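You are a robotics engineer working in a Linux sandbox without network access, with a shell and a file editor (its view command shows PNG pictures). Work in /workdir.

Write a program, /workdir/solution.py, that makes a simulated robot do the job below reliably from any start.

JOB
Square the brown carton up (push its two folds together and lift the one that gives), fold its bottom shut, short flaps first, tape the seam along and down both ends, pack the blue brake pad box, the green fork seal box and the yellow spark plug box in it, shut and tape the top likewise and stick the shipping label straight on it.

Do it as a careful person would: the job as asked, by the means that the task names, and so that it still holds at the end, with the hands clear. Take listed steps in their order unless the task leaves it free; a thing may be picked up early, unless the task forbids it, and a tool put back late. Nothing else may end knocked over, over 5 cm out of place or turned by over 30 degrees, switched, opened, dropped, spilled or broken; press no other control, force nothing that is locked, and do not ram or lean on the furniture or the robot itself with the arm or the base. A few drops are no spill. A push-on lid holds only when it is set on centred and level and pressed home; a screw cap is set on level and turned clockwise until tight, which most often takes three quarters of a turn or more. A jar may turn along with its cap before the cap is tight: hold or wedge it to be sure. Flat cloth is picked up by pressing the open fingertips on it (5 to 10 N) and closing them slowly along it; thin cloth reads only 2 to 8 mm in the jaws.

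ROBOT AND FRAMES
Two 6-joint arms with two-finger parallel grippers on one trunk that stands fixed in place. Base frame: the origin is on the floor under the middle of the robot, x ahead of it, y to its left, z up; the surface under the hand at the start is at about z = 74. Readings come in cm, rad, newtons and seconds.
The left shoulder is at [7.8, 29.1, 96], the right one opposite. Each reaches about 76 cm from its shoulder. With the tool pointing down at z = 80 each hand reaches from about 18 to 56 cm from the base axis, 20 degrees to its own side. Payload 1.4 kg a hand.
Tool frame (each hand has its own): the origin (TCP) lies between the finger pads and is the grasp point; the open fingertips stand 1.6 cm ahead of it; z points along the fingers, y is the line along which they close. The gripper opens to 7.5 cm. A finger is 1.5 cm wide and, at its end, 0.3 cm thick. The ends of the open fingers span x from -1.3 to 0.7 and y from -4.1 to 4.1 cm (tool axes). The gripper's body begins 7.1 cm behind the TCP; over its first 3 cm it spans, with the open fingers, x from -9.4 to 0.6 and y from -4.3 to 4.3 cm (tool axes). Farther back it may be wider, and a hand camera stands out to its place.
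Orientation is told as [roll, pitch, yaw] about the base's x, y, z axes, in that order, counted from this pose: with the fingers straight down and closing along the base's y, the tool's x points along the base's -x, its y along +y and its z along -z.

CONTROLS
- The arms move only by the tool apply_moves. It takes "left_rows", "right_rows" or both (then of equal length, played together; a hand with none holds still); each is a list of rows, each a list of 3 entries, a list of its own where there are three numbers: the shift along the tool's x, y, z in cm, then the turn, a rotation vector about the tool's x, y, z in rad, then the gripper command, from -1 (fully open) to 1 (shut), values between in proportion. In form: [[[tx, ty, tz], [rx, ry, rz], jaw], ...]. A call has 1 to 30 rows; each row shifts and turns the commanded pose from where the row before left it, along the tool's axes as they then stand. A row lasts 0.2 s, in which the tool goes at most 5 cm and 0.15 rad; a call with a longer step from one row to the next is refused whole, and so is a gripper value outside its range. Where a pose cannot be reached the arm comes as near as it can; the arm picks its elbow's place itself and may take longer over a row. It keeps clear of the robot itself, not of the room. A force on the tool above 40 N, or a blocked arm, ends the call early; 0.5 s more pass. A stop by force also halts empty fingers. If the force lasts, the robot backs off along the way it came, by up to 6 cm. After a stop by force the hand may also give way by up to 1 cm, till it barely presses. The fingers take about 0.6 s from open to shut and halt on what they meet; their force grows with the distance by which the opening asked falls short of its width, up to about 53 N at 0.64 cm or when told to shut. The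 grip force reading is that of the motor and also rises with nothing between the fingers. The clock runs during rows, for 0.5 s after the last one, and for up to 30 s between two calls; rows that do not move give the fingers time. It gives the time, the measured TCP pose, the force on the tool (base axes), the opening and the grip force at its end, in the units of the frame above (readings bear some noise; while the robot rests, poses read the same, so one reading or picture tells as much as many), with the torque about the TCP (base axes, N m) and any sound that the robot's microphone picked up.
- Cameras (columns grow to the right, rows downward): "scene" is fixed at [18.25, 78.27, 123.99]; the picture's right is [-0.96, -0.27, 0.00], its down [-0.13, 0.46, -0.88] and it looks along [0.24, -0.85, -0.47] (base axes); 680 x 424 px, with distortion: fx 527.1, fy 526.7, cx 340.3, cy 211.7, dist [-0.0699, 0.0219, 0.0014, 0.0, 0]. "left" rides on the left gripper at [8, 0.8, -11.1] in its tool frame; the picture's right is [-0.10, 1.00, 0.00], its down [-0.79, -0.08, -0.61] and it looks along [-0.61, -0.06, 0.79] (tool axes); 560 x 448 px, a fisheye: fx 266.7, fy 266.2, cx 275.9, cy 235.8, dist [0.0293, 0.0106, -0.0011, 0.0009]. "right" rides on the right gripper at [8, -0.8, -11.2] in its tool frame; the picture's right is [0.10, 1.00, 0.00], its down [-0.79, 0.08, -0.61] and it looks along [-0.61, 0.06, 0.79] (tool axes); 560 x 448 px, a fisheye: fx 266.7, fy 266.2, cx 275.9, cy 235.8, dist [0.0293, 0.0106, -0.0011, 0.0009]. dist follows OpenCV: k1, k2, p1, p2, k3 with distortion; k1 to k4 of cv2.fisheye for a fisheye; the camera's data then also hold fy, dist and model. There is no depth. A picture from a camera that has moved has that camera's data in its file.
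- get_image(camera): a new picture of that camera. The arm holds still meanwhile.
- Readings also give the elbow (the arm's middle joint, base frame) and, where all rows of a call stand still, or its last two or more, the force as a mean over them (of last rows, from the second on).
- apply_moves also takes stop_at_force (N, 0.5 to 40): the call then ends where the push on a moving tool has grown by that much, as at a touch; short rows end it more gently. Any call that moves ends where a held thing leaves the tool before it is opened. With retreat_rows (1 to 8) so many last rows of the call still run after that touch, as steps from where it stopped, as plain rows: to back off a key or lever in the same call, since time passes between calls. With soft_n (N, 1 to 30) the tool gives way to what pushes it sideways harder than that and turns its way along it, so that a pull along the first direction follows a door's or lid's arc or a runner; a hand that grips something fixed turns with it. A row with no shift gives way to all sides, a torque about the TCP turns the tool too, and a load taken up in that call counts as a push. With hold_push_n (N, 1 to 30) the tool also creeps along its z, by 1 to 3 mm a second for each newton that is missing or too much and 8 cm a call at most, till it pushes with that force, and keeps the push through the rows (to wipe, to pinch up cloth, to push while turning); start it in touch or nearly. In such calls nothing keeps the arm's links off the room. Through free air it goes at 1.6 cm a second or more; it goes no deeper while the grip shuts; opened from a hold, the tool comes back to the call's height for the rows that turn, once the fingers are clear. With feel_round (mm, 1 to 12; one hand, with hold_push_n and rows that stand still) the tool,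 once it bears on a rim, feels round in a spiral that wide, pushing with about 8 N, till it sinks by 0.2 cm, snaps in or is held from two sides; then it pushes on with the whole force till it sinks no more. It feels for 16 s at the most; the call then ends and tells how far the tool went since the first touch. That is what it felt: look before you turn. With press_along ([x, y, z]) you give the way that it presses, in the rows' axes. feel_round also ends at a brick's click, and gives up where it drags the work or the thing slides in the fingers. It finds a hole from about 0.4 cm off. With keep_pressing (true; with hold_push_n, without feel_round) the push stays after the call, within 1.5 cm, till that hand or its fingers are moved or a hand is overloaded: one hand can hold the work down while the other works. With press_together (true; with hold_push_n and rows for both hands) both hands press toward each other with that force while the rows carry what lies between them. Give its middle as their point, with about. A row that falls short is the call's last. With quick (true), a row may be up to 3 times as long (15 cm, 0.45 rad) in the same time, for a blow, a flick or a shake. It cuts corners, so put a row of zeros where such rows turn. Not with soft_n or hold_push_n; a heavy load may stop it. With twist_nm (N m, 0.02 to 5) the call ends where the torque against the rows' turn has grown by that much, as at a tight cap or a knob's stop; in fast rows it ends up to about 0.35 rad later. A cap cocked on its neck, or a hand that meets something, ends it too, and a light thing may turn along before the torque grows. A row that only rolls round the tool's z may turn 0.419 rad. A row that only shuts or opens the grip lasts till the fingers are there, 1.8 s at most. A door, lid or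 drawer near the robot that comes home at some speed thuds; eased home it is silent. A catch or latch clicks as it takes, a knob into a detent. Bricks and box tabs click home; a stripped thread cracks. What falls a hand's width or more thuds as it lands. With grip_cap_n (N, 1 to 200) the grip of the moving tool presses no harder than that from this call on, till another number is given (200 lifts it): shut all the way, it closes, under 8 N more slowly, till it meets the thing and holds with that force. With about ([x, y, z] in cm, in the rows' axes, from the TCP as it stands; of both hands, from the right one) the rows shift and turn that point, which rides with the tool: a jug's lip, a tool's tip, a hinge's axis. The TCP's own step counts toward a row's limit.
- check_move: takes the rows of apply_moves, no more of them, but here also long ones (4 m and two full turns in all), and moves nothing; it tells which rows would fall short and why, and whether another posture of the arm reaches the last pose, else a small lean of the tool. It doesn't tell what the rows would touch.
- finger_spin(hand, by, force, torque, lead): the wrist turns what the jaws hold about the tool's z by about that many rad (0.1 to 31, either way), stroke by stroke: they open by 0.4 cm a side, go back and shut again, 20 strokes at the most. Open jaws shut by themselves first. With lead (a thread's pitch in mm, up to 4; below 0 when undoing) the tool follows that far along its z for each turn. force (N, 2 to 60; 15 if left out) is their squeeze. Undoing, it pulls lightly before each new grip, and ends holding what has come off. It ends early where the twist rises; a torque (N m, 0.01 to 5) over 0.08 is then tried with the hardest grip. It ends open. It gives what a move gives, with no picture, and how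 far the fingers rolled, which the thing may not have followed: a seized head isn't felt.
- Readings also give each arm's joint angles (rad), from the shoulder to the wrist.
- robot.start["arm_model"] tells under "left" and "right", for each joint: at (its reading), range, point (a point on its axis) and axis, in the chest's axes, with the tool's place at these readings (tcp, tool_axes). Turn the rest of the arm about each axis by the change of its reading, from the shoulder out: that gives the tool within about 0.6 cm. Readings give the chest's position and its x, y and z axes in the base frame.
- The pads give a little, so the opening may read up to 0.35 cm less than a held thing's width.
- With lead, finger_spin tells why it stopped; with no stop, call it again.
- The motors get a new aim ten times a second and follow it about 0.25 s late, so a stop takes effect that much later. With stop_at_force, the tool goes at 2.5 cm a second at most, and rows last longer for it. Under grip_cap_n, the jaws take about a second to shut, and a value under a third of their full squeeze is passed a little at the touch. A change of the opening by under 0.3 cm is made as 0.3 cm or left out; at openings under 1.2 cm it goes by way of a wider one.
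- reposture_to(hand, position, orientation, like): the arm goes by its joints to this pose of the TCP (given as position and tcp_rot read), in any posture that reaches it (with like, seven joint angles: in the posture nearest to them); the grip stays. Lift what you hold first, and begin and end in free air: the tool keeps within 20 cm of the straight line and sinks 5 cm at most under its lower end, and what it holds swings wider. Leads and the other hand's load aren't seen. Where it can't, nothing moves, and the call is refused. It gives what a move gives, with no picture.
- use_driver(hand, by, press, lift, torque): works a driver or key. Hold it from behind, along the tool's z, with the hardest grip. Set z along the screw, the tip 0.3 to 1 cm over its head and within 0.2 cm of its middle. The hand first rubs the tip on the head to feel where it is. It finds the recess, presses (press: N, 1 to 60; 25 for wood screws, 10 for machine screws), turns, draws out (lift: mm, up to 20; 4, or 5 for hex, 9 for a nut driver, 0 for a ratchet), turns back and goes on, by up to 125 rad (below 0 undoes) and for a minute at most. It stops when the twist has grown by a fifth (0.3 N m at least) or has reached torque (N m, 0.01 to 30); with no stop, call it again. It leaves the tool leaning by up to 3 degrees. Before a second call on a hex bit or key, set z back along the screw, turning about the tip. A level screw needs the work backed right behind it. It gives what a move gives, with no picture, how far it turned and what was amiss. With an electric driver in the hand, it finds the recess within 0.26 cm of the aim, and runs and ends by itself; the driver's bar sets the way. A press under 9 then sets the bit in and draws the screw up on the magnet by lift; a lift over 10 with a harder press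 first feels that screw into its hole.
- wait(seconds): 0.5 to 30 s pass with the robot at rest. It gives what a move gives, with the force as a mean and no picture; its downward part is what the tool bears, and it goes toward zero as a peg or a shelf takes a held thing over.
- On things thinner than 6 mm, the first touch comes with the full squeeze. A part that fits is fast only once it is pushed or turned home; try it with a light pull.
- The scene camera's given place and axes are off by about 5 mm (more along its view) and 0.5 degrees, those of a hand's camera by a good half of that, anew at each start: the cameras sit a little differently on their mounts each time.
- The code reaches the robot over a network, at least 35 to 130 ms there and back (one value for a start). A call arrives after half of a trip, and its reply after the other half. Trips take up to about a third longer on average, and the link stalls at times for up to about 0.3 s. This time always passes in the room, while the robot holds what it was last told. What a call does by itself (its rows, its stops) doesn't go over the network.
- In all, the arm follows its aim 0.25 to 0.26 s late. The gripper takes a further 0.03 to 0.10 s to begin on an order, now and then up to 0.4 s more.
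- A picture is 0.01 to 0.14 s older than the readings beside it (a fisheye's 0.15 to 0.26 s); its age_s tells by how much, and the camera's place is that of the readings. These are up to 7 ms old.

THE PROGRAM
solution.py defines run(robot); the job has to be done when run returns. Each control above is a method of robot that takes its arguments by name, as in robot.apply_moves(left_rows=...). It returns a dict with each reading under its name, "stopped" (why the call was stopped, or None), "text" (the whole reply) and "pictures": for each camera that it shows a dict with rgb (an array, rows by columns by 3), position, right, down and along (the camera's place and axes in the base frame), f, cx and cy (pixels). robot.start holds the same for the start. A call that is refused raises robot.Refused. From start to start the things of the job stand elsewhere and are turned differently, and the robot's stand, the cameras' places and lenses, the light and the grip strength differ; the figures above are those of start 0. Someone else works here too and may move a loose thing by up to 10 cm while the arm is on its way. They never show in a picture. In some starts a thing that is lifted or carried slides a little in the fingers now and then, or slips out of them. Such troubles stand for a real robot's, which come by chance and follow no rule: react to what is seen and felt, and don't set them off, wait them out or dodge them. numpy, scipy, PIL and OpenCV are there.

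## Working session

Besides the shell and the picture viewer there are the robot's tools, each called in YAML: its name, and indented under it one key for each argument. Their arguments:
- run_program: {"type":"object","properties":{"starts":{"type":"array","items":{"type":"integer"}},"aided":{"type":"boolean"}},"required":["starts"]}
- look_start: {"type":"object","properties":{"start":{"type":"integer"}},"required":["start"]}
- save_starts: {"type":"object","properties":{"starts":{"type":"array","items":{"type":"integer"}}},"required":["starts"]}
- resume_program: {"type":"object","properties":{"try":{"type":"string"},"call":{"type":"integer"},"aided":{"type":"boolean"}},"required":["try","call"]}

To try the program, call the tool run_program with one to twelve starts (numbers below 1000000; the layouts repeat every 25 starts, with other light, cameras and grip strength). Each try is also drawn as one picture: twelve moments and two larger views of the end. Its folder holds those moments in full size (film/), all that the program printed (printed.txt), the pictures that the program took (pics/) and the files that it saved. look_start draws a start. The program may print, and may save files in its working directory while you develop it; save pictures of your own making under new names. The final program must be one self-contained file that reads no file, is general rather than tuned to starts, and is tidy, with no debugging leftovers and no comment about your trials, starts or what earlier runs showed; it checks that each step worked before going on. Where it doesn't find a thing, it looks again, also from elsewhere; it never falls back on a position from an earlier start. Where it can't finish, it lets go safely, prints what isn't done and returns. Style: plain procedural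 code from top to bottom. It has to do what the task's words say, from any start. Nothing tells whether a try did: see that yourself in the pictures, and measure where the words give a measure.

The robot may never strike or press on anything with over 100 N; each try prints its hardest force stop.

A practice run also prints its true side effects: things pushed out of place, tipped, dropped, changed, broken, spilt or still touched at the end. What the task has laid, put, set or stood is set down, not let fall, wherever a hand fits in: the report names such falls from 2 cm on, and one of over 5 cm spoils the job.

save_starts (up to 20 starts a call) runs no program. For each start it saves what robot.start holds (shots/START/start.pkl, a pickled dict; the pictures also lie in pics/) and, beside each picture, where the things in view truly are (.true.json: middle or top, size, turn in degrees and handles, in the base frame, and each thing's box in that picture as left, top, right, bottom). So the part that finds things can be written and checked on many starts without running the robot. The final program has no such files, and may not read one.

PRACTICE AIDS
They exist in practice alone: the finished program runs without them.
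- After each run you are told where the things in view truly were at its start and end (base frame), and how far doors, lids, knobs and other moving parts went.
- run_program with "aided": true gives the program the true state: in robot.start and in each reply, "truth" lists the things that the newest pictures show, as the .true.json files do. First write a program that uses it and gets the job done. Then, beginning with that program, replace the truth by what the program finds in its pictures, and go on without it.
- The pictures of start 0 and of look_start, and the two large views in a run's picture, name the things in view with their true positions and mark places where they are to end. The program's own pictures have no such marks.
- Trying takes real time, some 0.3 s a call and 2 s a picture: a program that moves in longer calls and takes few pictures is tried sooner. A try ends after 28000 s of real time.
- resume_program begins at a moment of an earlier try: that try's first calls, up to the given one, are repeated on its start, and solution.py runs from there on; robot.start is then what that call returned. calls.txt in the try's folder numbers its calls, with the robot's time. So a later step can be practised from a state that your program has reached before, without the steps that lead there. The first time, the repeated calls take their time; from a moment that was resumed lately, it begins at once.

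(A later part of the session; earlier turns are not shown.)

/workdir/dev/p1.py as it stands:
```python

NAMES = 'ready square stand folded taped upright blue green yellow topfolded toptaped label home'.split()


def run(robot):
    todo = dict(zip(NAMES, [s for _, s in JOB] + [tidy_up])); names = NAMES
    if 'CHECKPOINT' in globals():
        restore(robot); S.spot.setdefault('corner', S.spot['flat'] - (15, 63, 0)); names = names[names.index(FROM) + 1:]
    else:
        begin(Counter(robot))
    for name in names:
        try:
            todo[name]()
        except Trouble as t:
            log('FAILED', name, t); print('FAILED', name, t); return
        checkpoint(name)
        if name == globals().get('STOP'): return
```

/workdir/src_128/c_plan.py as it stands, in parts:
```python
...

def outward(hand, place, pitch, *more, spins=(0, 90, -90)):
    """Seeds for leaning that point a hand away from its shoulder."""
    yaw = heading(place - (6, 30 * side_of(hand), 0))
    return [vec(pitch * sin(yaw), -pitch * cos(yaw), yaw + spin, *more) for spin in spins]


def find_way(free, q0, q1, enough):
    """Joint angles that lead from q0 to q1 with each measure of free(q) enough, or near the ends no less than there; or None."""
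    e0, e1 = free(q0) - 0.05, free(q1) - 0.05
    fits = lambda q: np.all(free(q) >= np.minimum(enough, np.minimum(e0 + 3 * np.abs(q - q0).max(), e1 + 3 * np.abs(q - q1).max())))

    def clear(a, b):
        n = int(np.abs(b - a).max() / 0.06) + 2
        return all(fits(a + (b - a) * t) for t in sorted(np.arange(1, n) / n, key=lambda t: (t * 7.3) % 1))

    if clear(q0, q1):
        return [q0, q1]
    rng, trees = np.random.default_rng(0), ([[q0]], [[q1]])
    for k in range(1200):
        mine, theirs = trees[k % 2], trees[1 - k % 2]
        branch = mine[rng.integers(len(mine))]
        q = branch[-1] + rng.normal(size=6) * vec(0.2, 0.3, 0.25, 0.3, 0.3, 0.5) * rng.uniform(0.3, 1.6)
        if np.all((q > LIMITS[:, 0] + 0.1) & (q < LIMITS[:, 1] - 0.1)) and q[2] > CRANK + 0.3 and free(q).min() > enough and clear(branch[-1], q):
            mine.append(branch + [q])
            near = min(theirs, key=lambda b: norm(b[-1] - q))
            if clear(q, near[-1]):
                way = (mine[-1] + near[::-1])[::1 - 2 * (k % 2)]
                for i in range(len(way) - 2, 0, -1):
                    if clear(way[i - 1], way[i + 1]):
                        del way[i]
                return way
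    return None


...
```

```bash
cd /workdir; grep -n "SHUT" src/*.py; python3 - <<'EOF'
import re
s=open('src/c_plan.py').read()
a=s.index('def outward'); b=s.index('def find_way')
open('src/c_plan.py','w').write(s[:a]+s[b:])
EOF
cat drysome.sh; grep -n "S.robot\.\|robot\." solution.py | cut -c1-150
```

```text
src/e_carton.py:8:STRAIGHT, SHUT = (0, 0, 0, 0), (90, 90, 90, 90)
#!/bin/bash
# drysome.sh k... : dry-run some layouts on two cores
printf '%s\n' "$@" | xargs -P2 -I{} sh -c 'DRY=/tmp/dry{} OMP_NUM_THREADS=1 python3 dry.py {} | cut -c1-${W:-300}; cp /tmp/dry{}/log.txt /tmp/dry_{}.txt'
316:        with contextlib.suppress(S.robot.Refused):
317:            S.last = S.robot.reposture_to(hand=hand, position=p.tolist(), orientation=Rotation.from_matrix(R @ DOWN).as_euler("xyz").tolist(),
327:    S.robot, S.last = robot, robot.start
389:        S.last = S.robot.apply_moves(**{h + "_rows": r[k:k + 30] for h, r in rows.items()}, **options)
445:    S.last = S.robot.wait(seconds=seconds)
785:    return develop(name, S.robot.get_image(camera=name)["pictures"][name])
1429:    """The carton's pose at x, y and heading, tipped by an angle about its length, away from the robot."""
2476:        except (Trouble, robot.Refused) as trouble:
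2482:    except (Trouble, robot.Refused) as trouble:
```

```bash
cd /workdir; sed -i 's/^STRAIGHT, SHUT = (0, 0, 0, 0), (90, 90, 90, 90)/STRAIGHT = (0, 0, 0, 0)/' src/e_carton.py; grep -n "SHUT" dev/p1.py dry.py; python3 final.py | head -2; ./go.sh - home
```

```text
undefined []
unused ['thing', 'cmd', 'trim', 'aim', 'lag', 'heard', 'lost']
```

run_program:
  starts: [600,601,603,605,609,613,616,618,619,620,621,622]
  aided: true

```text
start 600: the program ran to its end; ended at 964 s after 494 calls; force stops 0; side effects: pc gun is still touched; pc gun does not stay where it was left; picture: runs/140_start600/film.png
truly, at the start (base frame, cm): brown carton middle [43.0, -7.0, 74.2], turned -90.0 degrees; blue brake pad box middle [37.5, 28.9, 75.8], turned 10.0 degrees; brown carton inside top [38.5, -7.0, 81.8], turned -90.0 degrees; green fork seal box middle [39.8, 14.1, 75.7], turned 9.0 degrees; yellow spark plug box middle [39.2, 21.6, 75.7], turned 11.0 degrees; shipping label middle [54.8, 21.4, 81.5], turned -84.0 degrees; brown carton front bottom flap middle [34.1, -7.0, 74.2], turned to 0.0 degrees (shut 90.0, open 0.0); brown carton left bottom flap middle [34.5, -3.5, 74.8], turned to 0.0 degrees (shut 90.0, open 0.0); orange spares tray middle [38.8, 21.5, 74.7], turned -80.0 degrees; brown carton back bottom flap middle [34.1, -22.0, 75.1], turned to 0.0 degrees (shut 90.0, open 0.0); brown carton left wall middle [43.0, -3.5, 74.8], turned to 2.0 degrees (shut 90.0, open 0.0); brown carton back wall middle [43.0, -22.0, 75.1], turned to 178.0 degrees (shut 90.0, open 0.0); brown carton left top flap middle [51.5, -3.5, 74.8], turned to 0.0 degrees (shut 90.0, open 0.0); brown carton front top flap middle [51.9, -7.0, 74.2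], turned to 0.0 degrees (shut 90.0, open 0.0); label feeder middle [57.3, 21.7, 77.7], turned -84.0 degrees; brown carton back top flap middle [51.9, -22.0, 75.1], turned to 0.0 degrees (shut 90.0, open 0.0)
truly, at the end (base frame, cm): brown carton middle [39.7, -27.7, 86.6], turned -55.0 degrees; blue brake pad box middle [37.5, 28.9, 75.8], turned 10.0 degrees; brown carton inside top [46.1, -23.3, 91.1], turned -55.0 degrees; green fork seal box middle [39.8, 14.1, 75.7], turned 9.0 degrees; yellow spark plug box middle [39.2, 21.6, 75.7], turned 11.0 degrees; shipping label middle [54.8, 21.4, 81.5], turned -84.0 degrees; red tape gun middle [53.2, -61.7, 103.0], turned 53.0 degrees; brown carton left bottom flap middle [41.9, -17.6, 91.1], turned to 94.0 degrees (shut 90.0, open 0.0); brown carton left wall middle [39.9, -14.3, 86.6], turned to 87.6 degrees (shut 90.0, open 0.0); brown carton back bottom flap middle [50.4, -21.0, 94.3], turned to 47.1 degrees (shut 90.0, open 0.0); brown carton front bottom flap middle [42.0, -26.1, 94.3], turned to 46.9 degrees (shut 90.0, open 0.0); brown carton left top flap middle [39.9, -14.3, 78.2], turned to -0.0 degrees (shut 90.0, open 0.0); brown carton back wall middle [52.7, -19.5, 86.6], turned to 92.4 degrees (shut 90.0, open 0.0); brown carton right bottom flap middle [50.6, -29.6, 91.1], turned to 94.0 degrees (shut 90.0, open 0.0); brown carton back top flap middle [52.7, -19.5, 77.8], turned to 0.9 degrees (shut 90.0, open 0.0); brown carton front top flap middle [39.8, -27.6, 77.8], turned to 1.0 degrees (shut 90.0, open 0.0)
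truly, parts that move: brown carton front bottom flap turns from 90 (shut) to 0 (open) degrees: 0 at the start, -0.8 to 82.3 on the way, 46.9 at the end; brown carton left bottom flap turns from 90 (shut) to 0 (open) degrees: 0 at the start, -0.1 to 155 on the way, 94 at the end; brown carton back bottom flap turns from 90 (shut) to 0 (open) degrees: 0 at the start, 0 to 81.3 on the way, 47.1 at the end; brown carton left wall turns from 90 (shut) to 0 (open) degrees: 2 at the start, 2 to 135 on the way, 87.6 at the end; brown carton back wall turns from 90 (shut) to 0 (open) degrees: 178 at the start, 45 to 178 on the way, 92.4 at the end; brown carton left top flap turns from 90 (shut) to 0 (open) degrees: 0 at the start, 0 to 0 on the way, -0 at the end; brown carton front top flap turns from 90 (shut) to 0 (open) degrees: 0 at the start, 0 to 1.4 on the way, 1 at the end; brown carton back top flap turns from 90 (shut) to 0 (open) degrees: 0 at the start, 0 to 2.2 on the way, 0.9 at the end
FAILED taped a move was stopped in row 30 (right hand): the arm was blocked; the commanded pose is now the measured one

start 601: the program ran to its end; ended at 2036 s after 1089 calls; force stops 0; side effects: none; picture: runs/140_start601/film.png
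truly, at the start (base frame, cm): brown carton middle [48.0, -12.0, 74.2], turned -90.0 degrees; blue brake pad box middle [46.6, 25.2, 75.8], turned -9.0 degrees; brown carton inside top [43.5, -12.0, 81.8], turned -90.0 degrees; green fork seal box middle [43.9, 10.5, 75.7], turned -10.0 degrees; yellow spark plug box middle [45.8, 17.7, 75.7], turned -8.0 degrees; shipping label middle [59.9, 13.0, 81.5], turned -90.0 degrees; orange spares tray middle [45.4, 17.8, 74.7], turned -99.0 degrees; brown carton left bottom flap middle [39.5, -8.5, 74.8], turned to 0.0 degrees (shut 90.0, open 0.0); brown carton front bottom flap middle [39.1, -12.0, 74.2], turned to 0.0 degrees (shut 90.0, open 0.0); label feeder middle [62.5, 13.0, 77.7], turned -90.0 degrees; brown carton left wall middle [48.0, -8.5, 74.8], turned to 2.0 degrees (shut 90.0, open 0.0); brown carton back bottom flap middle [39.1, -27.0, 75.1], turned to 0.0 degrees (shut 90.0, open 0.0); brown carton right bottom flap middle [39.5, -30.5, 74.4], turned to -0.0 degrees (shut 90.0, open 0.0); brown carton left top flap middle [56.5, -8.5, 74.8], turned to 0.0 degrees (shut 90.0, open 0.0); brown carton back wall middle [48.0, -27.0, 75.1], turned to 178.0 degrees (shut 90.0, open 0.0); brown carton front top flap middle [56.9, -12.0, 74.2], turned to 0.0 degrees (shut 90.0, open 0.0)
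truly, at the end (base frame, cm): brown carton middle [51.7, -16.8, 79.2], turned -58.0 degrees; shipping label middle [42.9, -22.6, 84.5], turned -148.0 degrees; brown carton back top flap middle [42.2, -23.4, 84.3], turned to 90.3 degrees (shut 90.0, open 0.0); brown carton back wall middle [39.0, -25.4, 79.2], turned to 92.6 degrees (shut 90.0, open 0.0); brown carton right top flap middle [49.1, -27.5, 83.9], turned to 90.1 degrees (shut 90.0, open 0.0); brown carton right wall middle [51.2, -30.6, 79.2], turned to 87.4 degrees (shut 90.0, open 0.0); brown carton left top flap middle [41.6, -14.8, 83.9], turned to 90.3 degrees (shut 90.0, open 0.0); brown carton back bottom flap middle [42.2, -23.4, 74.2], turned to 90.0 degrees (shut 90.0, open 0.0); brown carton front top flap middle [48.5, -18.8, 84.3], turned to 90.2 degrees (shut 90.0, open 0.0); orange spares tray middle [45.4, 17.8, 74.7], turned -99.0 degrees; red tape gun middle [53.3, -53.1, 76.9], turned -20.0 degrees; brown carton left wall middle [39.5, -11.6, 79.2], turned to 87.4 degrees (shut 90.0, open 0.0)
truly, parts that move: brown carton left bottom flap turns from 90 (shut) to 0 (open) degrees: 0 at the start, 0 to 155.5 on the way, 89.7 at the end; brown carton front bottom flap turns from 90 (shut) to 0 (open) degrees: 0 at the start, -1.6 to 90.4 on the way, 90 at the end; brown carton left wall turns from 90 (shut) to 0 (open) degrees: 2 at the start, 2 to 135 on the way, 87.4 at the end; brown carton back bottom flap turns from 90 (shut) to 0 (open) degrees: 0 at the start, -0.9 to 90.4 on the way, 90 at the end; brown carton right bottom flap turns from 90 (shut) to 0 (open) degrees: -0 at the start, -0.1 to 157.1 on the way, 89.7 at the end; brown carton left top flap turns from 90 (shut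) to 0 (open) degrees: 0 at the start, 0 to 149.2 on the way, 90.3 at the end; brown carton back wall turns from 90 (shut) to 0 (open) degrees: 178 at the start, 45 to 178 on the way, 92.6 at the end; brown carton front top flap turns from 90 (shut) to 0 (open) degrees: 0 at the start, 0 to 90.3 on the way, 90.2 at the end

start 603: the program ran to its end; ended at 925 s after 496 calls; force stops 0; side effects: none; picture: runs/140_start603/film.png
truly, at the start (base frame, cm): brown carton middle [53.0, -15.6, 74.2], turned -90.0 degrees; blue brake pad box middle [49.1, 7.1, 75.8], turned -176.0 degrees; brown carton inside top [48.6, -15.5, 81.8], turned -90.0 degrees; green fork seal box middle [48.4, 22.0, 75.7], turned -177.0 degrees; yellow spark plug box middle [48.2, 14.6, 75.7], turned -175.0 degrees; shipping label middle [64.0, 10.8, 81.5], turned -106.0 degrees; brown carton front bottom flap middle [44.1, -15.5, 74.2], turned to 0.0 degrees (shut 90.0, open 0.0); brown carton left bottom flap middle [44.5, -12.0, 74.8], turned to 0.0 degrees (shut 90.0, open 0.0); brown carton back bottom flap middle [44.1, -30.5, 75.1], turned to 0.0 degrees (shut 90.0, open 0.0); brown carton right bottom flap middle [44.5, -34.0, 74.4], turned to -0.0 degrees (shut 90.0, open 0.0); brown carton left wall middle [53.0, -12.0, 74.8], turned to 2.0 degrees (shut 90.0, open 0.0); brown carton back wall middle [53.0, -30.5, 75.1], turned to 178.0 degrees (shut 90.0, open 0.0); brown carton right wall middle [53.0, -34.1, 74.4], turned to 2.0 degrees (shut 90.0, open 0.0); brown carton left top flap middle [61.5, -12.1, 74.8], turned to 0.0 degrees (shut 90.0, open 0.0); brown carton front top flap middle [61.9, -15.6, 74.2], turned to 0.0 degrees (shut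 90.0, open 0.0); brown carton back top flap middle [61.8, -30.6, 75.1], turned to 0.0 degrees (shut 90.0, open 0.0)
truly, at the end (base frame, cm): brown carton middle [40.5, -25.4, 86.6], turned -55.0 degrees; blue brake pad box middle [49.1, 7.1, 75.8], turned -176.0 degrees; brown carton inside top [46.8, -20.9, 91.1], turned -55.0 degrees; green fork seal box middle [48.4, 22.0, 75.7], turned -177.0 degrees; yellow spark plug box middle [48.2, 14.6, 75.7], turned -175.0 degrees; shipping label middle [64.0, 10.8, 81.5], turned -106.0 degrees; brown carton left bottom flap middle [42.6, -15.3, 91.0], turned to 94.8 degrees (shut 90.0, open 0.0); brown carton left wall middle [40.5, -12.1, 86.6], turned to 87.4 degrees (shut 90.0, open 0.0); brown carton back bottom flap middle [51.1, -18.6, 94.3], turned to 47.0 degrees (shut 90.0, open 0.0); brown carton right wall middle [53.4, -30.3, 86.6], turned to 87.4 degrees (shut 90.0, open 0.0); brown carton right bottom flap middle [51.4, -27.1, 91.2], turned to 91.8 degrees (shut 90.0, open 0.0); brown carton front bottom flap middle [42.8, -23.8, 94.3], turned to 46.4 degrees (shut 90.0, open 0.0); brown carton back wall middle [53.4, -17.0, 86.6], turned to 92.6 degrees (shut 90.0, open 0.0); brown carton left top flap middle [40.5, -12.1, 78.2], turned to 0.0 degrees (shut 90.0, open 0.0); brown carton right top flap middle [53.4, -30.2, 78.2], turned to 1.4 degrees (shut 90.0, open 0.0); orange spares tray middle [48.6, 14.6, 74.7], turned 94.0 degrees
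truly, parts that move: brown carton front bottom flap turns from 90 (shut) to 0 (open) degrees: 0 at the start, -1.9 to 82.5 on the way, 46.4 at the end; brown carton left bottom flap turns from 90 (shut) to 0 (open) degrees: 0 at the start, -0.1 to 156.5 on the way, 94.8 at the end; brown carton back bottom flap turns from 90 (shut) to 0 (open) degrees: 0 at the start, -1.5 to 82.3 on the way, 47 at the end; brown carton right bottom flap turns from 90 (shut) to 0 (open) degrees: -0 at the start, -0.2 to 154.4 on the way, 91.8 at the end; brown carton left wall turns from 90 (shut) to 0 (open) degrees: 2 at the start, 2 to 133.5 on the way, 87.4 at the end; brown carton back wall turns from 90 (shut) to 0 (open) degrees: 178 at the start, 46.5 to 178 on the way, 92.6 at the end; brown carton right wall turns from 90 (shut) to 0 (open) degrees: 2 at the start, 2 to 133.5 on the way, 87.4 at the end; brown carton left top flap turns from 90 (shut) to 0 (open) degrees: 0 at the start, 0 to 0 on the way, 0 at the end
FAILED taped there is no room to take the tape gun

start 605: the program ran to its end; ended at 529 s after 300 calls; force stops 0; side effects: none; picture: runs/140_start605/film.png
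truly, at the start (base frame, cm): brown carton middle [43.0, -22.0, 74.2], turned -90.0 degrees; blue brake pad box middle [38.1, 10.8, 75.8], turned -5.0 degrees; brown carton inside top [38.5, -22.0, 81.8], turned -90.0 degrees; green fork seal box middle [36.4, -4.0, 75.7], turned -6.0 degrees; yellow spark plug box middle [37.8, 3.3, 75.7], turned -4.0 degrees; shipping label middle [54.1, -2.1, 81.5], turned -100.0 degrees; orange spares tray middle [37.4, 3.3, 74.7], turned -95.0 degrees; brown carton left bottom flap middle [34.5, -18.5, 74.8], turned to 0.0 degrees (shut 90.0, open 0.0); brown carton front bottom flap middle [34.1, -22.0, 74.2], turned to 0.0 degrees (shut 90.0, open 0.0); brown carton left wall middle [43.0, -18.5, 74.8], turned to 2.0 degrees (shut 90.0, open 0.0); brown carton back bottom flap middle [34.1, -37.0, 75.1], turned to 0.0 degrees (shut 90.0, open 0.0); brown carton back wall middle [43.0, -37.0, 75.1], turned to 178.0 degrees (shut 90.0, open 0.0); brown carton left top flap middle [51.5, -18.5, 74.8], turned to 0.0 degrees (shut 90.0, open 0.0); brown carton front top flap middle [51.9, -22.0, 74.2], turned to 0.0 degrees (shut 90.0, open 0.0); label feeder middle [56.6, -2.5, 77.7], turned -100.0 degrees; brown carton back top flap middle [51.9, -37.0, 75.1], turned to 0.0 degrees (shut 90.0, open 0.0)
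truly, at the end (base frame, cm): brown carton middle [46.4, -21.8, 74.2], turned -93.0 degrees; blue brake pad box middle [38.0, 11.7, 75.8], turned -3.0 degrees; brown carton inside top [41.9, -21.6, 81.8], turned -93.0 degrees; green fork seal box middle [36.9, -3.1, 75.7], turned -4.0 degrees; yellow spark plug box middle [38.0, 4.2, 75.7], turned -2.0 degrees; shipping label middle [54.1, -2.1, 81.5], turned -100.0 degrees; brown carton left bottom flap middle [38.1, -17.9, 74.8], turned to 0.0 degrees (shut 90.0, open 0.0); brown carton left wall middle [46.5, -18.3, 74.8], turned to 2.0 degrees (shut 90.0, open 0.0); brown carton front bottom flap middle [37.5, -21.4, 74.2], turned to 0.1 degrees (shut 90.0, open 0.0); brown carton back wall middle [45.6, -36.8, 75.1], turned to 178.0 degrees (shut 90.0, open 0.0); brown carton back bottom flap middle [36.7, -36.3, 75.1], turned to 0.1 degrees (shut 90.0, open 0.0); brown carton back top flap middle [54.5, -37.2, 75.1], turned to 0.1 degrees (shut 90.0, open 0.0); brown carton left top flap middle [55.0, -18.7, 74.8], turned to 0.0 degrees (shut 90.0, open 0.0); brown carton front top flap middle [55.2, -22.3, 74.2], turned to 0.1 degrees (shut 90.0, open 0.0); label feeder middle [56.7, -2.5, 77.7], turned -100.0 degrees; orange spares tray middle [37.6, 4.3, 74.7], turned -92.0 degrees
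truly, parts that move: brown carton left bottom flap turns from 90 (shut) to 0 (open) degrees: 0 at the start, 0 to 0 on the way, 0 at the end; brown carton front bottom flap turns from 90 (shut) to 0 (open) degrees: 0 at the start, 0 to 0.1 on the way, 0.1 at the end; brown carton left wall turns from 90 (shut) to 0 (open) degrees: 2 at the start, 2 to 7.3 on the way, 2 at the end; brown carton back bottom flap turns from 90 (shut) to 0 (open) degrees: 0 at the start, 0 to 0.1 on the way, 0.1 at the end; brown carton back wall turns from 90 (shut) to 0 (open) degrees: 178 at the start, 172.7 to 178 on the way, 178 at the end; brown carton left top flap turns from 90 (shut) to 0 (open) degrees: 0 at the start, 0 to 0 on the way, 0 at the end; brown carton front top flap turns from 90 (shut) to 0 (open) degrees: 0 at the start, 0 to 0.1 on the way, 0.1 at the end; brown carton back top flap turns from 90 (shut) to 0 (open) degrees: 0 at the start, 0 to 0.1 on the way, 0.1 at the end
FAILED square there is no room to hold the left fold

start 609: the program ran to its end; ended at 2244 s after 1163 calls; force stops 0; side effects: none; picture: runs/140_start609/film.png
truly, at the start (base frame, cm): blue brake pad box middle [41.7, 22.9, 75.8], turned 3.0 degrees; brown carton inside top [43.5, -12.0, 81.8], turned -90.0 degrees; green fork seal box middle [42.2, 8.0, 75.7], turned 2.0 degrees; yellow spark plug box middle [42.5, 15.5, 75.7], turned 4.0 degrees; shipping label middle [58.4, 17.3, 81.5], turned -93.0 degrees; brown carton left bottom flap middle [39.5, -8.5, 74.8], turned to 0.0 degrees (shut 90.0, open 0.0); brown carton front bottom flap middle [39.1, -12.0, 74.2], turned to 0.0 degrees (shut 90.0, open 0.0); brown carton back bottom flap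 middle [39.1, -27.0, 75.1], turned to 0.0 degrees (shut 90.0, open 0.0); brown carton left wall middle [48.0, -8.5, 74.8], turned to 2.0 degrees (shut 90.0, open 0.0); orange spares tray middle [42.1, 15.4, 74.7], turned -87.0 degrees; brown carton back wall middle [48.0, -27.0, 75.1], turned to 178.0 degrees (shut 90.0, open 0.0); brown carton left top flap middle [56.5, -8.5, 74.8], turned to 0.0 degrees (shut 90.0, open 0.0); brown carton front top flap middle [56.9, -12.0, 74.2], turned to 0.0 degrees (shut 90.0, open 0.0); brown carton back top flap middle [56.9, -27.0, 75.1], turned to 0.0 degrees (shut 90.0, open 0.0); label feeder middle [61.0, 17.2, 77.7], turned -93.0 degrees
truly, at the end (base frame, cm): brown carton middle [53.1, -18.3, 79.2], turned -57.0 degrees; shipping label middle [44.5, -24.0, 84.5], turned -146.0 degrees; brown carton back top flap middle [43.7, -25.0, 84.3], turned to 90.3 degrees (shut 90.0, open 0.0); brown carton back wall middle [40.5, -27.1, 79.2], turned to 92.4 degrees (shut 90.0, open 0.0); brown carton right top flap middle [50.6, -29.0, 83.9], turned to 90.0 degrees (shut 90.0, open 0.0); brown carton right wall middle [52.8, -32.1, 79.2], turned to 87.6 degrees (shut 90.0, open 0.0); brown carton left top flap middle [42.9, -16.4, 83.9], turned to 90.2 degrees (shut 90.0, open 0.0); brown carton front top flap middle [49.9, -20.4, 84.3], turned to 90.2 degrees (shut 90.0, open 0.0); orange spares tray middle [42.1, 15.4, 74.7], turned -87.0 degrees; red tape gun middle [53.9, -45.1, 76.9], turned -4.0 degrees; brown carton left wall middle [40.8, -13.3, 79.2], turned to 87.6 degrees (shut 90.0, open 0.0); label feeder middle [61.0, 17.2, 77.7], turned -93.0 degrees
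truly, parts that move: brown carton left bottom flap turns from 90 (shut) to 0 (open) degrees: 0 at the start, 0 to 154.2 on the way, 89.7 at the end; brown carton front bottom flap turns from 90 (shut) to 0 (open) degrees: 0 at the start, -1.5 to 90.4 on the way, 90 at the end; brown carton back bottom flap turns from 90 (shut) to 0 (open) degrees: 0 at the start, -1.6 to 90.5 on the way, 90 at the end; brown carton left wall turns from 90 (shut) to 0 (open) degrees: 2 at the start, 2 to 132.4 on the way, 87.6 at the end; brown carton back wall turns from 90 (shut) to 0 (open) degrees: 178 at the start, 47.6 to 178 on the way, 92.4 at the end; brown carton left top flap turns from 90 (shut) to 0 (open) degrees: 0 at the start, 0 to 149.3 on the way, 90.2 at the end; brown carton front top flap turns from 90 (shut) to 0 (open) degrees: 0 at the start, 0 to 90.3 on the way, 90.2 at the end; brown carton back top flap turns from 90 (shut) to 0 (open) degrees: 0 at the start, -1 to 90.4 on the way, 90.3 at the end

start 613: the program ran to its end; ended at 2055 s after 1081 calls; force stops 0; side effects: none; picture: runs/140_start613/film.png
truly, at the start (base frame, cm): brown carton middle [48.0, -17.0, 74.2], turned -90.0 degrees; blue brake pad box middle [43.3, 20.0, 75.8], turned -3.0 degrees; brown carton inside top [43.5, -17.0, 81.8], turned -90.0 degrees; green fork seal box middle [42.2, 5.1, 75.7], turned -4.0 degrees; yellow spark plug box middle [43.3, 12.5, 75.7], turned -2.0 degrees; shipping label middle [58.4, 10.0, 81.5], turned -92.0 degrees; brown carton left bottom flap middle [39.5, -13.5, 74.8], turned to 0.0 degrees (shut 90.0, open 0.0); brown carton front bottom flap middle [39.1, -17.0, 74.2], turned to 0.0 degrees (shut 90.0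, open 0.0); brown carton back bottom flap middle [39.1, -32.0, 75.1], turned to 0.0 degrees (shut 90.0, open 0.0); brown carton left wall middle [48.0, -13.5, 74.8], turned to 2.0 degrees (shut 90.0, open 0.0); brown carton back wall middle [48.0, -32.0, 75.1], turned to 178.0 degrees (shut 90.0, open 0.0); brown carton left top flap middle [56.5, -13.5, 74.8], turned to 0.0 degrees (shut 90.0, open 0.0); brown carton front top flap middle [56.9, -17.0, 74.2], turned to 0.0 degrees (shut 90.0, open 0.0); brown carton back top flap middle [56.9, -32.0, 75.1], turned to 0.0 degrees (shut 90.0, open 0.0); orange spares tray middle [42.9, 12.5, 74.7], turned -93.0 degrees
truly, at the end (base frame, cm): brown carton middle [52.5, -17.9, 79.2], turned -57.0 degrees; shipping label middle [44.0, -23.5, 84.5], turned -147.0 degrees; brown carton back top flap middle [43.0, -24.5, 84.3], turned to 90.3 degrees (shut 90.0, open 0.0); brown carton back wall middle [39.8, -26.5, 79.2], turned to 91.4 degrees (shut 90.0, open 0.0); brown carton right top flap middle [50.1, -28.5, 83.9], turned to 90.1 degrees (shut 90.0, open 0.0); brown carton right wall middle [52.2, -31.6, 79.2], turned to 88.6 degrees (shut 90.0, open 0.0); brown carton left top flap middle [42.3, -16.0, 83.9], turned to 90.4 degrees (shut 90.0, open 0.0); brown carton front top flap middle [49.3, -20.0, 84.3], turned to 90.2 degrees (shut 90.0, open 0.0); red tape gun middle [50.7, -60.7, 76.9], turned 18.0 degrees; orange spares tray middle [42.9, 12.5, 74.7], turned -93.0 degrees; brown carton left wall middle [40.1, -12.8, 79.2], turned to 88.6 degrees (shut 90.0, open 0.0)
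truly, parts that move: brown carton left bottom flap turns from 90 (shut) to 0 (open) degrees: 0 at the start, -0.4 to 157.5 on the way, 89.7 at the end; brown carton front bottom flap turns from 90 (shut) to 0 (open) degrees: 0 at the start, -2.2 to 90.5 on the way, 90 at the end; brown carton back bottom flap turns from 90 (shut) to 0 (open) degrees: 0 at the start, -1.4 to 90.5 on the way, 90 at the end; brown carton left wall turns from 90 (shut) to 0 (open) degrees: 2 at the start, 2 to 135 on the way, 88.6 at the end; brown carton back wall turns from 90 (shut) to 0 (open) degrees: 178 at the start, 45 to 178 on the way, 91.4 at the end; brown carton left top flap turns from 90 (shut) to 0 (open) degrees: 0 at the start, 0 to 149.4 on the way, 90.4 at the end; brown carton front top flap turns from 90 (shut) to 0 (open) degrees: 0 at the start, 0 to 90.3 on the way, 90.2 at the end; brown carton back top flap turns from 90 (shut) to 0 (open) degrees: 0 at the start, -0.7 to 90.4 on the way, 90.3 at the end

start 616: the program ran to its end; ended at 2017 s after 1089 calls; force stops 0; side effects: none; picture: runs/140_start616/film.png
truly, at the start (base frame, cm): brown carton middle [47.7, -10.6, 74.2], turned -92.0 degrees; blue brake pad box middle [39.5, 24.0, 75.8], turned -2.0 degrees; brown carton inside top [43.2, -10.5, 81.8], turned -92.0 degrees; green fork seal box middle [38.8, 9.1, 75.7], turned -3.0 degrees; yellow spark plug box middle [39.7, 16.5, 75.7], turned 0.0 degrees; shipping label middle [59.9, 14.9, 81.5], turned -90.0 degrees; orange spares tray middle [39.3, 16.5, 74.7], turned -92.0 degrees; brown carton front bottom flap middle [38.8, -10.3, 74.2], turned to 0.0 degrees (shut 90.0, open 0.0); brown carton left bottom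 flap middle [39.3, -6.8, 74.8], turned to 0.0 degrees (shut 90.0, open 0.0); brown carton back bottom flap middle [38.2, -25.3, 75.1], turned to 0.0 degrees (shut 90.0, open 0.0); brown carton right bottom flap middle [38.5, -28.8, 74.4], turned to -0.0 degrees (shut 90.0, open 0.0); label feeder middle [62.5, 14.9, 77.7], turned -90.0 degrees; brown carton left wall middle [47.8, -7.1, 74.8], turned to 2.0 degrees (shut 90.0, open 0.0); brown carton back wall middle [47.1, -25.6, 75.1], turned to 178.0 degrees (shut 90.0, open 0.0); brown carton right wall middle [47.0, -29.1, 74.4], turned to 2.0 degrees (shut 90.0, open 0.0); brown carton left top flap middle [56.3, -7.4, 74.8], turned to 0.0 degrees (shut 90.0, open 0.0)
truly, at the end (base frame, cm): brown carton middle [51.2, -18.4, 79.2], turned -58.0 degrees; shipping label middle [42.5, -23.8, 84.5], turned -148.0 degrees; brown carton back top flap middle [41.7, -24.9, 84.3], turned to 90.3 degrees (shut 90.0, open 0.0); brown carton back wall middle [38.4, -27.0, 79.2], turned to 92.1 degrees (shut 90.0, open 0.0); brown carton right top flap middle [48.6, -29.0, 83.9], turned to 90.0 degrees (shut 90.0, open 0.0); red tape gun middle [47.7, -54.0, 76.9], turned 17.0 degrees; brown carton right wall middle [50.7, -32.2, 79.2], turned to 87.9 degrees (shut 90.0, open 0.0); orange spares tray middle [39.3, 16.5, 74.7], turned -92.0 degrees; brown carton left top flap middle [41.0, -16.4, 83.9], turned to 90.3 degrees (shut 90.0, open 0.0); brown carton front top flap middle [47.9, -20.4, 84.3], turned to 90.2 degrees (shut 90.0, open 0.0); brown carton back bottom flap middle [41.7, -24.9, 74.2], turned to 90.0 degrees (shut 90.0, open 0.0); brown carton left wall middle [38.9, -13.2, 79.2], turned to 87.9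 degrees (shut 90.0, open 0.0)
truly, parts that move: brown carton front bottom flap turns from 90 (shut) to 0 (open) degrees: 0 at the start, -1.9 to 90.5 on the way, 90 at the end; brown carton left bottom flap turns from 90 (shut) to 0 (open) degrees: 0 at the start, 0 to 156.4 on the way, 89.7 at the end; brown carton back bottom flap turns from 90 (shut) to 0 (open) degrees: 0 at the start, -1.8 to 90.4 on the way, 90 at the end; brown carton right bottom flap turns from 90 (shut) to 0 (open) degrees: -0 at the start, -0.2 to 156.5 on the way, 89.7 at the end; brown carton left wall turns from 90 (shut) to 0 (open) degrees: 2 at the start, 2 to 135 on the way, 87.9 at the end; brown carton back wall turns from 90 (shut) to 0 (open) degrees: 178 at the start, 45 to 178 on the way, 92.1 at the end; brown carton right wall turns from 90 (shut) to 0 (open) degrees: 2 at the start, 2 to 135 on the way, 87.9 at the end; brown carton left top flap turns from 90 (shut) to 0 (open) degrees: 0 at the start, 0 to 149.3 on the way, 90.3 at the end

start 618: the program ran to its end; ended at 2018 s after 1071 calls; force stops 0; side effects: none; picture: runs/140_start618/film.png
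truly, at the start (base frame, cm): brown carton middle [48.0, -7.0, 74.2], turned -90.0 degrees; blue brake pad box middle [40.9, 29.8, 75.8], turned 0.0 degrees; brown carton inside top [43.5, -7.0, 81.8], turned -90.0 degrees; green fork seal box middle [40.6, 14.9, 75.7], turned -1.0 degrees; yellow spark plug box middle [41.3, 22.3, 75.7], turned 1.0 degrees; shipping label middle [58.4, 14.0, 81.5], turned -103.0 degrees; orange spares tray middle [40.9, 22.3, 74.7], turned -90.0 degrees; brown carton front bottom flap middle [39.1, -7.0, 74.2], turned to 0.0 degrees (shut 90.0, open 0.0); brown carton left bottom flap middle [39.5, -3.5, 74.8], turned to 0.0 degrees (shut 90.0, open 0.0); brown carton back bottom flap middle [39.1, -22.0, 75.1], turned to 0.0 degrees (shut 90.0, open 0.0); brown carton left wall middle [48.0, -3.5, 74.8], turned to 2.0 degrees (shut 90.0, open 0.0); brown carton back wall middle [48.0, -22.0, 75.1], turned to 178.0 degrees (shut 90.0, open 0.0); brown carton left top flap middle [56.5, -3.5, 74.8], turned to 0.0 degrees (shut 90.0, open 0.0); label feeder middle [60.9, 13.5, 77.7], turned -103.0 degrees; brown carton front top flap middle [56.9, -7.0, 74.2], turned to 0.0 degrees (shut 90.0, open 0.0); brown carton back top flap middle [56.9, -22.0, 75.1], turned to 0.0 degrees (shut 90.0, open 0.0)
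truly, at the end (base frame, cm): brown carton middle [52.0, -17.6, 79.2], turned -58.0 degrees; shipping label middle [43.5, -23.1, 84.5], turned -148.0 degrees; brown carton back top flap middle [42.5, -24.2, 84.3], turned to 90.3 degrees (shut 90.0, open 0.0); brown carton back wall middle [39.2, -26.2, 79.2], turned to 92.4 degrees (shut 90.0, open 0.0); brown carton right top flap middle [49.4, -28.2, 83.9], turned to 90.0 degrees (shut 90.0, open 0.0); orange spares tray middle [40.9, 22.3, 74.7], turned -90.0 degrees; brown carton right wall middle [51.5, -31.4, 79.2], turned to 87.6 degrees (shut 90.0, open 0.0); brown carton left top flap middle [41.9, -15.5, 83.9], turned to 90.2 degrees (shut 90.0, open 0.0); brown carton front top flap middle [48.7, -19.6, 84.3], turned to 90.2 degrees (shut 90.0, open 0.0); red tape gun middle [53.3, -50.0, 76.9], turned -16.0 degrees; brown carton left wall middle [39.7, -12.4, 79.2], turned to 87.6 degrees (shut 90.0, open 0.0); brown carton front bottom flap middle [48.7, -19.6, 74.2], turned to 90.0 degrees (shut 90.0, open 0.0)
truly, parts that move: brown carton front bottom flap turns from 90 (shut) to 0 (open) degrees: 0 at the start, -1.7 to 90.4 on the way, 90 at the end; brown carton left bottom flap turns from 90 (shut) to 0 (open) degrees: 0 at the start, 0 to 155.5 on the way, 89.7 at the end; brown carton back bottom flap turns from 90 (shut) to 0 (open) degrees: 0 at the start, -1.6 to 90.4 on the way, 90 at the end; brown carton left wall turns from 90 (shut) to 0 (open) degrees: 2 at the start, 2 to 133.1 on the way, 87.6 at the end; brown carton back wall turns from 90 (shut) to 0 (open) degrees: 178 at the start, 46.9 to 178 on the way, 92.4 at the end; brown carton left top flap turns from 90 (shut) to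 0 (open) degrees: 0 at the start, 0 to 149.3 on the way, 90.2 at the end; brown carton front top flap turns from 90 (shut) to 0 (open) degrees: 0 at the start, 0 to 90.3 on the way, 90.2 at the end; brown carton back top flap turns from 90 (shut) to 0 (open) degrees: 0 at the start, -1.1 to 90.4 on the way, 90.3 at the end

start 619: the program ran to its end; ended at 2213 s after 1152 calls; force stops 0; side effects: none; picture: runs/140_start619/film.png
truly, at the start (base frame, cm): brown carton middle [47.2, -20.9, 74.2], turned -91.0 degrees; blue brake pad box middle [44.1, 4.5, 75.8], turned -174.0 degrees; brown carton inside top [42.7, -20.8, 81.8], turned -91.0 degrees; green fork seal box middle [42.8, 19.4, 75.7], turned -175.0 degrees; yellow spark plug box middle [42.9, 11.9, 75.7], turned -172.0 degrees; shipping label middle [58.6, 1.4, 81.5], turned -78.0 degrees; orange spares tray middle [43.3, 12.0, 74.7], turned 96.0 degrees; brown carton left bottom flap middle [38.8, -17.2, 74.8], turned to 0.0 degrees (shut 90.0, open 0.0); brown carton front bottom flap middle [38.3, -20.7, 74.2], turned to 0.0 degrees (shut 90.0, open 0.0); brown carton left wall middle [47.3, -17.4, 74.8], turned to 2.0 degrees (shut 90.0, open 0.0); brown carton back bottom flap middle [38.0, -35.7, 75.1], turned to 0.0 degrees (shut 90.0, open 0.0); label feeder middle [61.1, 1.9, 77.7], turned -78.0 degrees; brown carton right bottom flap middle [38.4, -39.2, 74.4], turned to -0.0 degrees (shut 90.0, open 0.0); brown carton back wall middle [46.9, -35.9, 75.1], turned to 178.0 degrees (shut 90.0, open 0.0); brown carton left top flap middle [55.8, -17.5, 74.8], turned to 0.0 degrees (shut 90.0, open 0.0); brown carton front top flap middle [56.1, -21.1, 74.2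], turned to 0.0 degrees (shut 90.0, open 0.0)
truly, at the end (base frame, cm): brown carton middle [52.0, -17.1, 79.2], turned -59.0 degrees; shipping label middle [42.9, -22.6, 84.5], turned -149.0 degrees; brown carton back top flap middle [42.5, -23.6, 84.3], turned to 90.3 degrees (shut 90.0, open 0.0); brown carton back wall middle [39.2, -25.6, 79.2], turned to 92.5 degrees (shut 90.0, open 0.0); brown carton right top flap middle [49.3, -27.7, 83.9], turned to 90.1 degrees (shut 90.0, open 0.0); brown carton right wall middle [51.4, -30.9, 79.2], turned to 87.5 degrees (shut 90.0, open 0.0); red tape gun middle [48.0, -56.6, 76.9], turned 2.0 degrees; brown carton left top flap middle [41.9, -15.0, 83.8], turned to 91.0 degrees (shut 90.0, open 0.0); brown carton back bottom flap middle [42.5, -23.6, 74.2], turned to 90.0 degrees (shut 90.0, open 0.0); brown carton front top flap middle [48.8, -19.1, 84.3], turned to 90.2 degrees (shut 90.0, open 0.0); brown carton left wall middle [39.8, -11.8, 79.2], turned to 87.5 degrees (shut 90.0, open 0.0); orange spares tray middle [43.3, 12.0, 74.7], turned 96.0 degrees
truly, parts that move: brown carton left bottom flap turns from 90 (shut) to 0 (open) degrees: 0 at the start, -0.2 to 154.6 on the way, 89.7 at the end; brown carton front bottom flap turns from 90 (shut) to 0 (open) degrees: 0 at the start, -1.3 to 90.4 on the way, 90 at the end; brown carton left wall turns from 90 (shut) to 0 (open) degrees: 2 at the start, 2 to 135 on the way, 87.5 at the end; brown carton back bottom flap turns from 90 (shut) to 0 (open) degrees: 0 at the start, 0 to 90.3 on the way, 90 at the end; brown carton right bottom flap turns from 90 (shut) to 0 (open) degrees: -0 at the start, -0 to 156.8 on the way, 89.7 at the end; brown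 carton back wall turns from 90 (shut) to 0 (open) degrees: 178 at the start, 45 to 178 on the way, 92.5 at the end; brown carton left top flap turns from 90 (shut) to 0 (open) degrees: 0 at the start, 0 to 150.2 on the way, 91 at the end; brown carton front top flap turns from 90 (shut) to 0 (open) degrees: 0 at the start, 0 to 90.3 on the way, 90.2 at the end

start 620: the program ran to its end; ended at 2058 s after 1121 calls; force stops 0; side effects: none; picture: runs/140_start620/film.png
truly, at the start (base frame, cm): brown carton middle [48.0, -12.0, 74.2], turned -90.0 degrees; blue brake pad box middle [40.8, 15.8, 75.8], turned -178.0 degrees; brown carton inside top [43.5, -12.0, 81.8], turned -90.0 degrees; green fork seal box middle [40.5, 30.7, 75.7], turned -179.0 degrees; yellow spark plug box middle [40.1, 23.3, 75.7], turned -177.0 degrees; shipping label middle [56.3, 10.3, 81.5], turned -92.0 degrees; brown carton front bottom flap middle [39.1, -12.0, 74.2], turned to 0.0 degrees (shut 90.0, open 0.0); brown carton left bottom flap middle [39.5, -8.5, 74.8], turned to 0.0 degrees (shut 90.0, open 0.0); brown carton back bottom flap middle [39.1, -27.0, 75.1], turned to 0.0 degrees (shut 90.0, open 0.0); brown carton left wall middle [48.0, -8.5, 74.8], turned to 2.0 degrees (shut 90.0, open 0.0); brown carton right bottom flap middle [39.5, -30.5, 74.4], turned to -0.0 degrees (shut 90.0, open 0.0); brown carton back wall middle [48.0, -27.0, 75.1], turned to 178.0 degrees (shut 90.0, open 0.0); brown carton left top flap middle [56.5, -8.5, 74.8], turned to 0.0 degrees (shut 90.0, open 0.0); brown carton front top flap middle [56.9, -12.0, 74.2], turned to 0.0 degrees (shut 90.0, open 0.0); brown carton back top flap middle [56.9, -27.0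, 75.1], turned to 0.0 degrees (shut 90.0, open 0.0); orange spares tray middle [40.5, 23.3, 74.7], turned 92.0 degrees
truly, at the end (base frame, cm): brown carton middle [52.3, -16.9, 79.2], turned -57.0 degrees; shipping label middle [43.9, -22.8, 84.5], turned -147.0 degrees; brown carton back top flap middle [42.9, -23.6, 84.3], turned to 90.3 degrees (shut 90.0, open 0.0); brown carton back wall middle [39.7, -25.7, 79.2], turned to 92.3 degrees (shut 90.0, open 0.0); brown carton right top flap middle [49.9, -27.6, 83.9], turned to 90.0 degrees (shut 90.0, open 0.0); orange spares tray middle [40.5, 23.3, 74.7], turned 92.0 degrees; brown carton right wall middle [52.1, -30.7, 79.2], turned to 87.7 degrees (shut 90.0, open 0.0); brown carton left top flap middle [42.1, -15.1, 83.9], turned to 90.3 degrees (shut 90.0, open 0.0); brown carton front top flap middle [49.1, -19.0, 84.3], turned to 90.2 degrees (shut 90.0, open 0.0); red tape gun middle [51.7, -54.1, 76.9], turned 10.0 degrees; brown carton left wall middle [39.9, -11.9, 79.2], turned to 87.7 degrees (shut 90.0, open 0.0)
truly, parts that move: brown carton front bottom flap turns from 90 (shut) to 0 (open) degrees: 0 at the start, -0.4 to 90.5 on the way, 90 at the end; brown carton left bottom flap turns from 90 (shut) to 0 (open) degrees: 0 at the start, -0.3 to 157.3 on the way, 89.7 at the end; brown carton back bottom flap turns from 90 (shut) to 0 (open) degrees: 0 at the start, -1 to 90.4 on the way, 90 at the end; brown carton left wall turns from 90 (shut) to 0 (open) degrees: 2 at the start, 2 to 133.1 on the way, 87.7 at the end; brown carton right bottom flap turns from 90 (shut) to 0 (open) degrees: -0 at the start, -0 to 153.5 on the way, 89.7 at the end; brown carton back wall turns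 from 90 (shut) to 0 (open) degrees: 178 at the start, 46.9 to 178 on the way, 92.3 at the end; brown carton left top flap turns from 90 (shut) to 0 (open) degrees: 0 at the start, 0 to 149.3 on the way, 90.3 at the end; brown carton front top flap turns from 90 (shut) to 0 (open) degrees: 0 at the start, 0 to 90.3 on the way, 90.2 at the end

start 621: the program ran to its end; ended at 2165 s after 1091 calls; force stops 0; side effects: none; picture: runs/140_start621/film.png
truly, at the start (base frame, cm): brown carton middle [52.8, -16.2, 74.2], turned -89.0 degrees; blue brake pad box middle [39.2, 14.4, 75.8], turned 93.0 degrees; brown carton inside top [48.3, -16.2, 81.8], turned -89.0 degrees; green fork seal box middle [54.1, 14.8, 75.7], turned 92.0 degrees; yellow spark plug box middle [46.7, 15.1, 75.7], turned 94.0 degrees; shipping label middle [65.0, 7.5, 81.5], turned -90.0 degrees; brown carton left bottom flap middle [44.3, -12.7, 74.8], turned to 0.0 degrees (shut 90.0, open 0.0); brown carton front bottom flap middle [43.9, -16.3, 74.2], turned to 0.0 degrees (shut 90.0, open 0.0); brown carton left wall middle [52.7, -12.6, 74.8], turned to 2.0 degrees (shut 90.0, open 0.0); brown carton back bottom flap middle [44.1, -31.2, 75.1], turned to 0.0 degrees (shut 90.0, open 0.0); brown carton right bottom flap middle [44.5, -34.8, 74.4], turned to -0.0 degrees (shut 90.0, open 0.0); brown carton back wall middle [53.0, -31.1, 75.1], turned to 178.0 degrees (shut 90.0, open 0.0); brown carton left top flap middle [61.2, -12.5, 74.8], turned to 0.0 degrees (shut 90.0, open 0.0); brown carton right wall middle [53.0, -34.7, 74.4], turned to 2.0 degrees (shut 90.0, open 0.0); brown carton front top flap middle [61.7, -16.0, 74.2], turned to 0.0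 degrees (shut 90.0, open 0.0); orange spares tray middle [46.7, 14.7, 74.7], turned 3.0 degrees
truly, at the end (base frame, cm): brown carton middle [53.4, -18.4, 79.2], turned -60.0 degrees; shipping label middle [44.5, -23.6, 84.5], turned -150.0 degrees; brown carton back top flap middle [43.7, -24.8, 84.3], turned to 90.3 degrees (shut 90.0, open 0.0); brown carton back wall middle [40.4, -26.7, 79.2], turned to 92.6 degrees (shut 90.0, open 0.0); brown carton right top flap middle [50.5, -29.0, 83.9], turned to 90.1 degrees (shut 90.0, open 0.0); brown carton right wall middle [52.5, -32.2, 79.2], turned to 87.4 degrees (shut 90.0, open 0.0); brown carton left top flap middle [43.3, -16.1, 83.8], turned to 91.1 degrees (shut 90.0, open 0.0); brown carton back bottom flap middle [43.7, -24.8, 74.2], turned to 90.0 degrees (shut 90.0, open 0.0); brown carton front top flap middle [50.1, -20.3, 84.3], turned to 90.2 degrees (shut 90.0, open 0.0); orange spares tray middle [46.7, 14.7, 74.7], turned 3.0 degrees; brown carton left wall middle [41.3, -12.9, 79.2], turned to 87.4 degrees (shut 90.0, open 0.0); red tape gun middle [56.1, -59.5, 76.9], turned 5.0 degrees
truly, parts that move: brown carton left bottom flap turns from 90 (shut) to 0 (open) degrees: 0 at the start, 0 to 157.5 on the way, 89.7 at the end; brown carton front bottom flap turns from 90 (shut) to 0 (open) degrees: 0 at the start, -2.9 to 90.5 on the way, 90 at the end; brown carton left wall turns from 90 (shut) to 0 (open) degrees: 2 at the start, 2 to 134.1 on the way, 87.4 at the end; brown carton back bottom flap turns from 90 (shut) to 0 (open) degrees: 0 at the start, -1.8 to 90.3 on the way, 90 at the end; brown carton right bottom flap turns from 90 (shut) to 0 (open) degrees: -0 at the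 start, -0 to 154.4 on the way, 89.7 at the end; brown carton back wall turns from 90 (shut) to 0 (open) degrees: 178 at the start, 45.9 to 178 on the way, 92.6 at the end; brown carton left top flap turns from 90 (shut) to 0 (open) degrees: 0 at the start, 0 to 150.3 on the way, 91.1 at the end; brown carton right wall turns from 90 (shut) to 0 (open) degrees: 2 at the start, 2 to 134.1 on the way, 87.4 at the end

start 622: the program ran to its end; ended at 2092 s after 1115 calls; force stops 0; side effects: none; picture: runs/140_start622/film.png
truly, at the start (base frame, cm): brown carton middle [48.0, -17.0, 74.2], turned -90.0 degrees; blue brake pad box middle [45.0, 9.4, 75.8], turned -156.0 degrees; brown carton inside top [43.5, -17.0, 81.8], turned -90.0 degrees; green fork seal box middle [39.2, 23.1, 75.7], turned -157.0 degrees; yellow spark plug box middle [41.6, 16.0, 75.7], turned -155.0 degrees; shipping label middle [59.6, 12.7, 81.5], turned -91.0 degrees; brown carton left bottom flap middle [39.5, -13.5, 74.8], turned to 0.0 degrees (shut 90.0, open 0.0); brown carton front bottom flap middle [39.1, -17.0, 74.2], turned to 0.0 degrees (shut 90.0, open 0.0); brown carton left wall middle [48.0, -13.5, 74.8], turned to 2.0 degrees (shut 90.0, open 0.0); brown carton back bottom flap middle [39.1, -32.0, 75.1], turned to 0.0 degrees (shut 90.0, open 0.0); brown carton right bottom flap middle [39.5, -35.5, 74.4], turned to -0.0 degrees (shut 90.0, open 0.0); brown carton back wall middle [48.0, -32.0, 75.1], turned to 178.0 degrees (shut 90.0, open 0.0); brown carton left top flap middle [56.5, -13.5, 74.8], turned to 0.0 degrees (shut 90.0, open 0.0); brown carton front top flap middle [56.9, -17.0, 74.2], turned to 0.0 degrees (shut 90.0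, open 0.0); brown carton right wall middle [48.0, -35.5, 74.4], turned to 2.0 degrees (shut 90.0, open 0.0); brown carton back top flap middle [56.9, -32.0, 75.1], turned to 0.0 degrees (shut 90.0, open 0.0)
truly, at the end (base frame, cm): brown carton middle [51.8, -16.7, 79.2], turned -57.0 degrees; shipping label middle [43.2, -22.1, 84.5], turned -146.0 degrees; brown carton back top flap middle [42.4, -23.4, 84.3], turned to 90.3 degrees (shut 90.0, open 0.0); brown carton back wall middle [39.2, -25.5, 79.2], turned to 91.7 degrees (shut 90.0, open 0.0); brown carton right top flap middle [49.5, -27.3, 83.9], turned to 90.1 degrees (shut 90.0, open 0.0); brown carton right wall middle [51.7, -30.5, 79.2], turned to 88.3 degrees (shut 90.0, open 0.0); brown carton left top flap middle [41.6, -14.9, 83.9], turned to 90.3 degrees (shut 90.0, open 0.0); red tape gun middle [50.8, -52.8, 76.9], turned 6.0 degrees; brown carton back bottom flap middle [42.4, -23.4, 74.2], turned to 90.0 degrees (shut 90.0, open 0.0); brown carton front top flap middle [48.7, -18.8, 84.3], turned to 90.2 degrees (shut 90.0, open 0.0); orange spares tray middle [42.0, 16.2, 74.7], turned 114.0 degrees; brown carton left wall middle [39.4, -11.8, 79.2], turned to 88.3 degrees (shut 90.0, open 0.0)
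truly, parts that move: brown carton left bottom flap turns from 90 (shut) to 0 (open) degrees: 0 at the start, -0.3 to 156.7 on the way, 89.7 at the end; brown carton front bottom flap turns from 90 (shut) to 0 (open) degrees: 0 at the start, -1.7 to 90.5 on the way, 90 at the end; brown carton left wall turns from 90 (shut) to 0 (open) degrees: 2 at the start, 2 to 135 on the way, 88.3 at the end; brown carton back bottom flap turns from 90 (shut) to 0 (open) degrees: 0 at the start, -1.4 to 90.5 on the way, 90 at the end; brown carton right bottom flap turns from 90 (shut) to 0 (open) degrees: -0 at the start, -0 to 156.8 on the way, 89.7 at the end; brown carton back wall turns from 90 (shut) to 0 (open) degrees: 178 at the start, 45 to 178 on the way, 91.7 at the end; brown carton left top flap turns from 90 (shut) to 0 (open) degrees: 0 at the start, 0 to 149.2 on the way, 90.3 at the end; brown carton front top flap turns from 90 (shut) to 0 (open) degrees: 0 at the start, 0 to 90.3 on the way, 90.2 at the end
```

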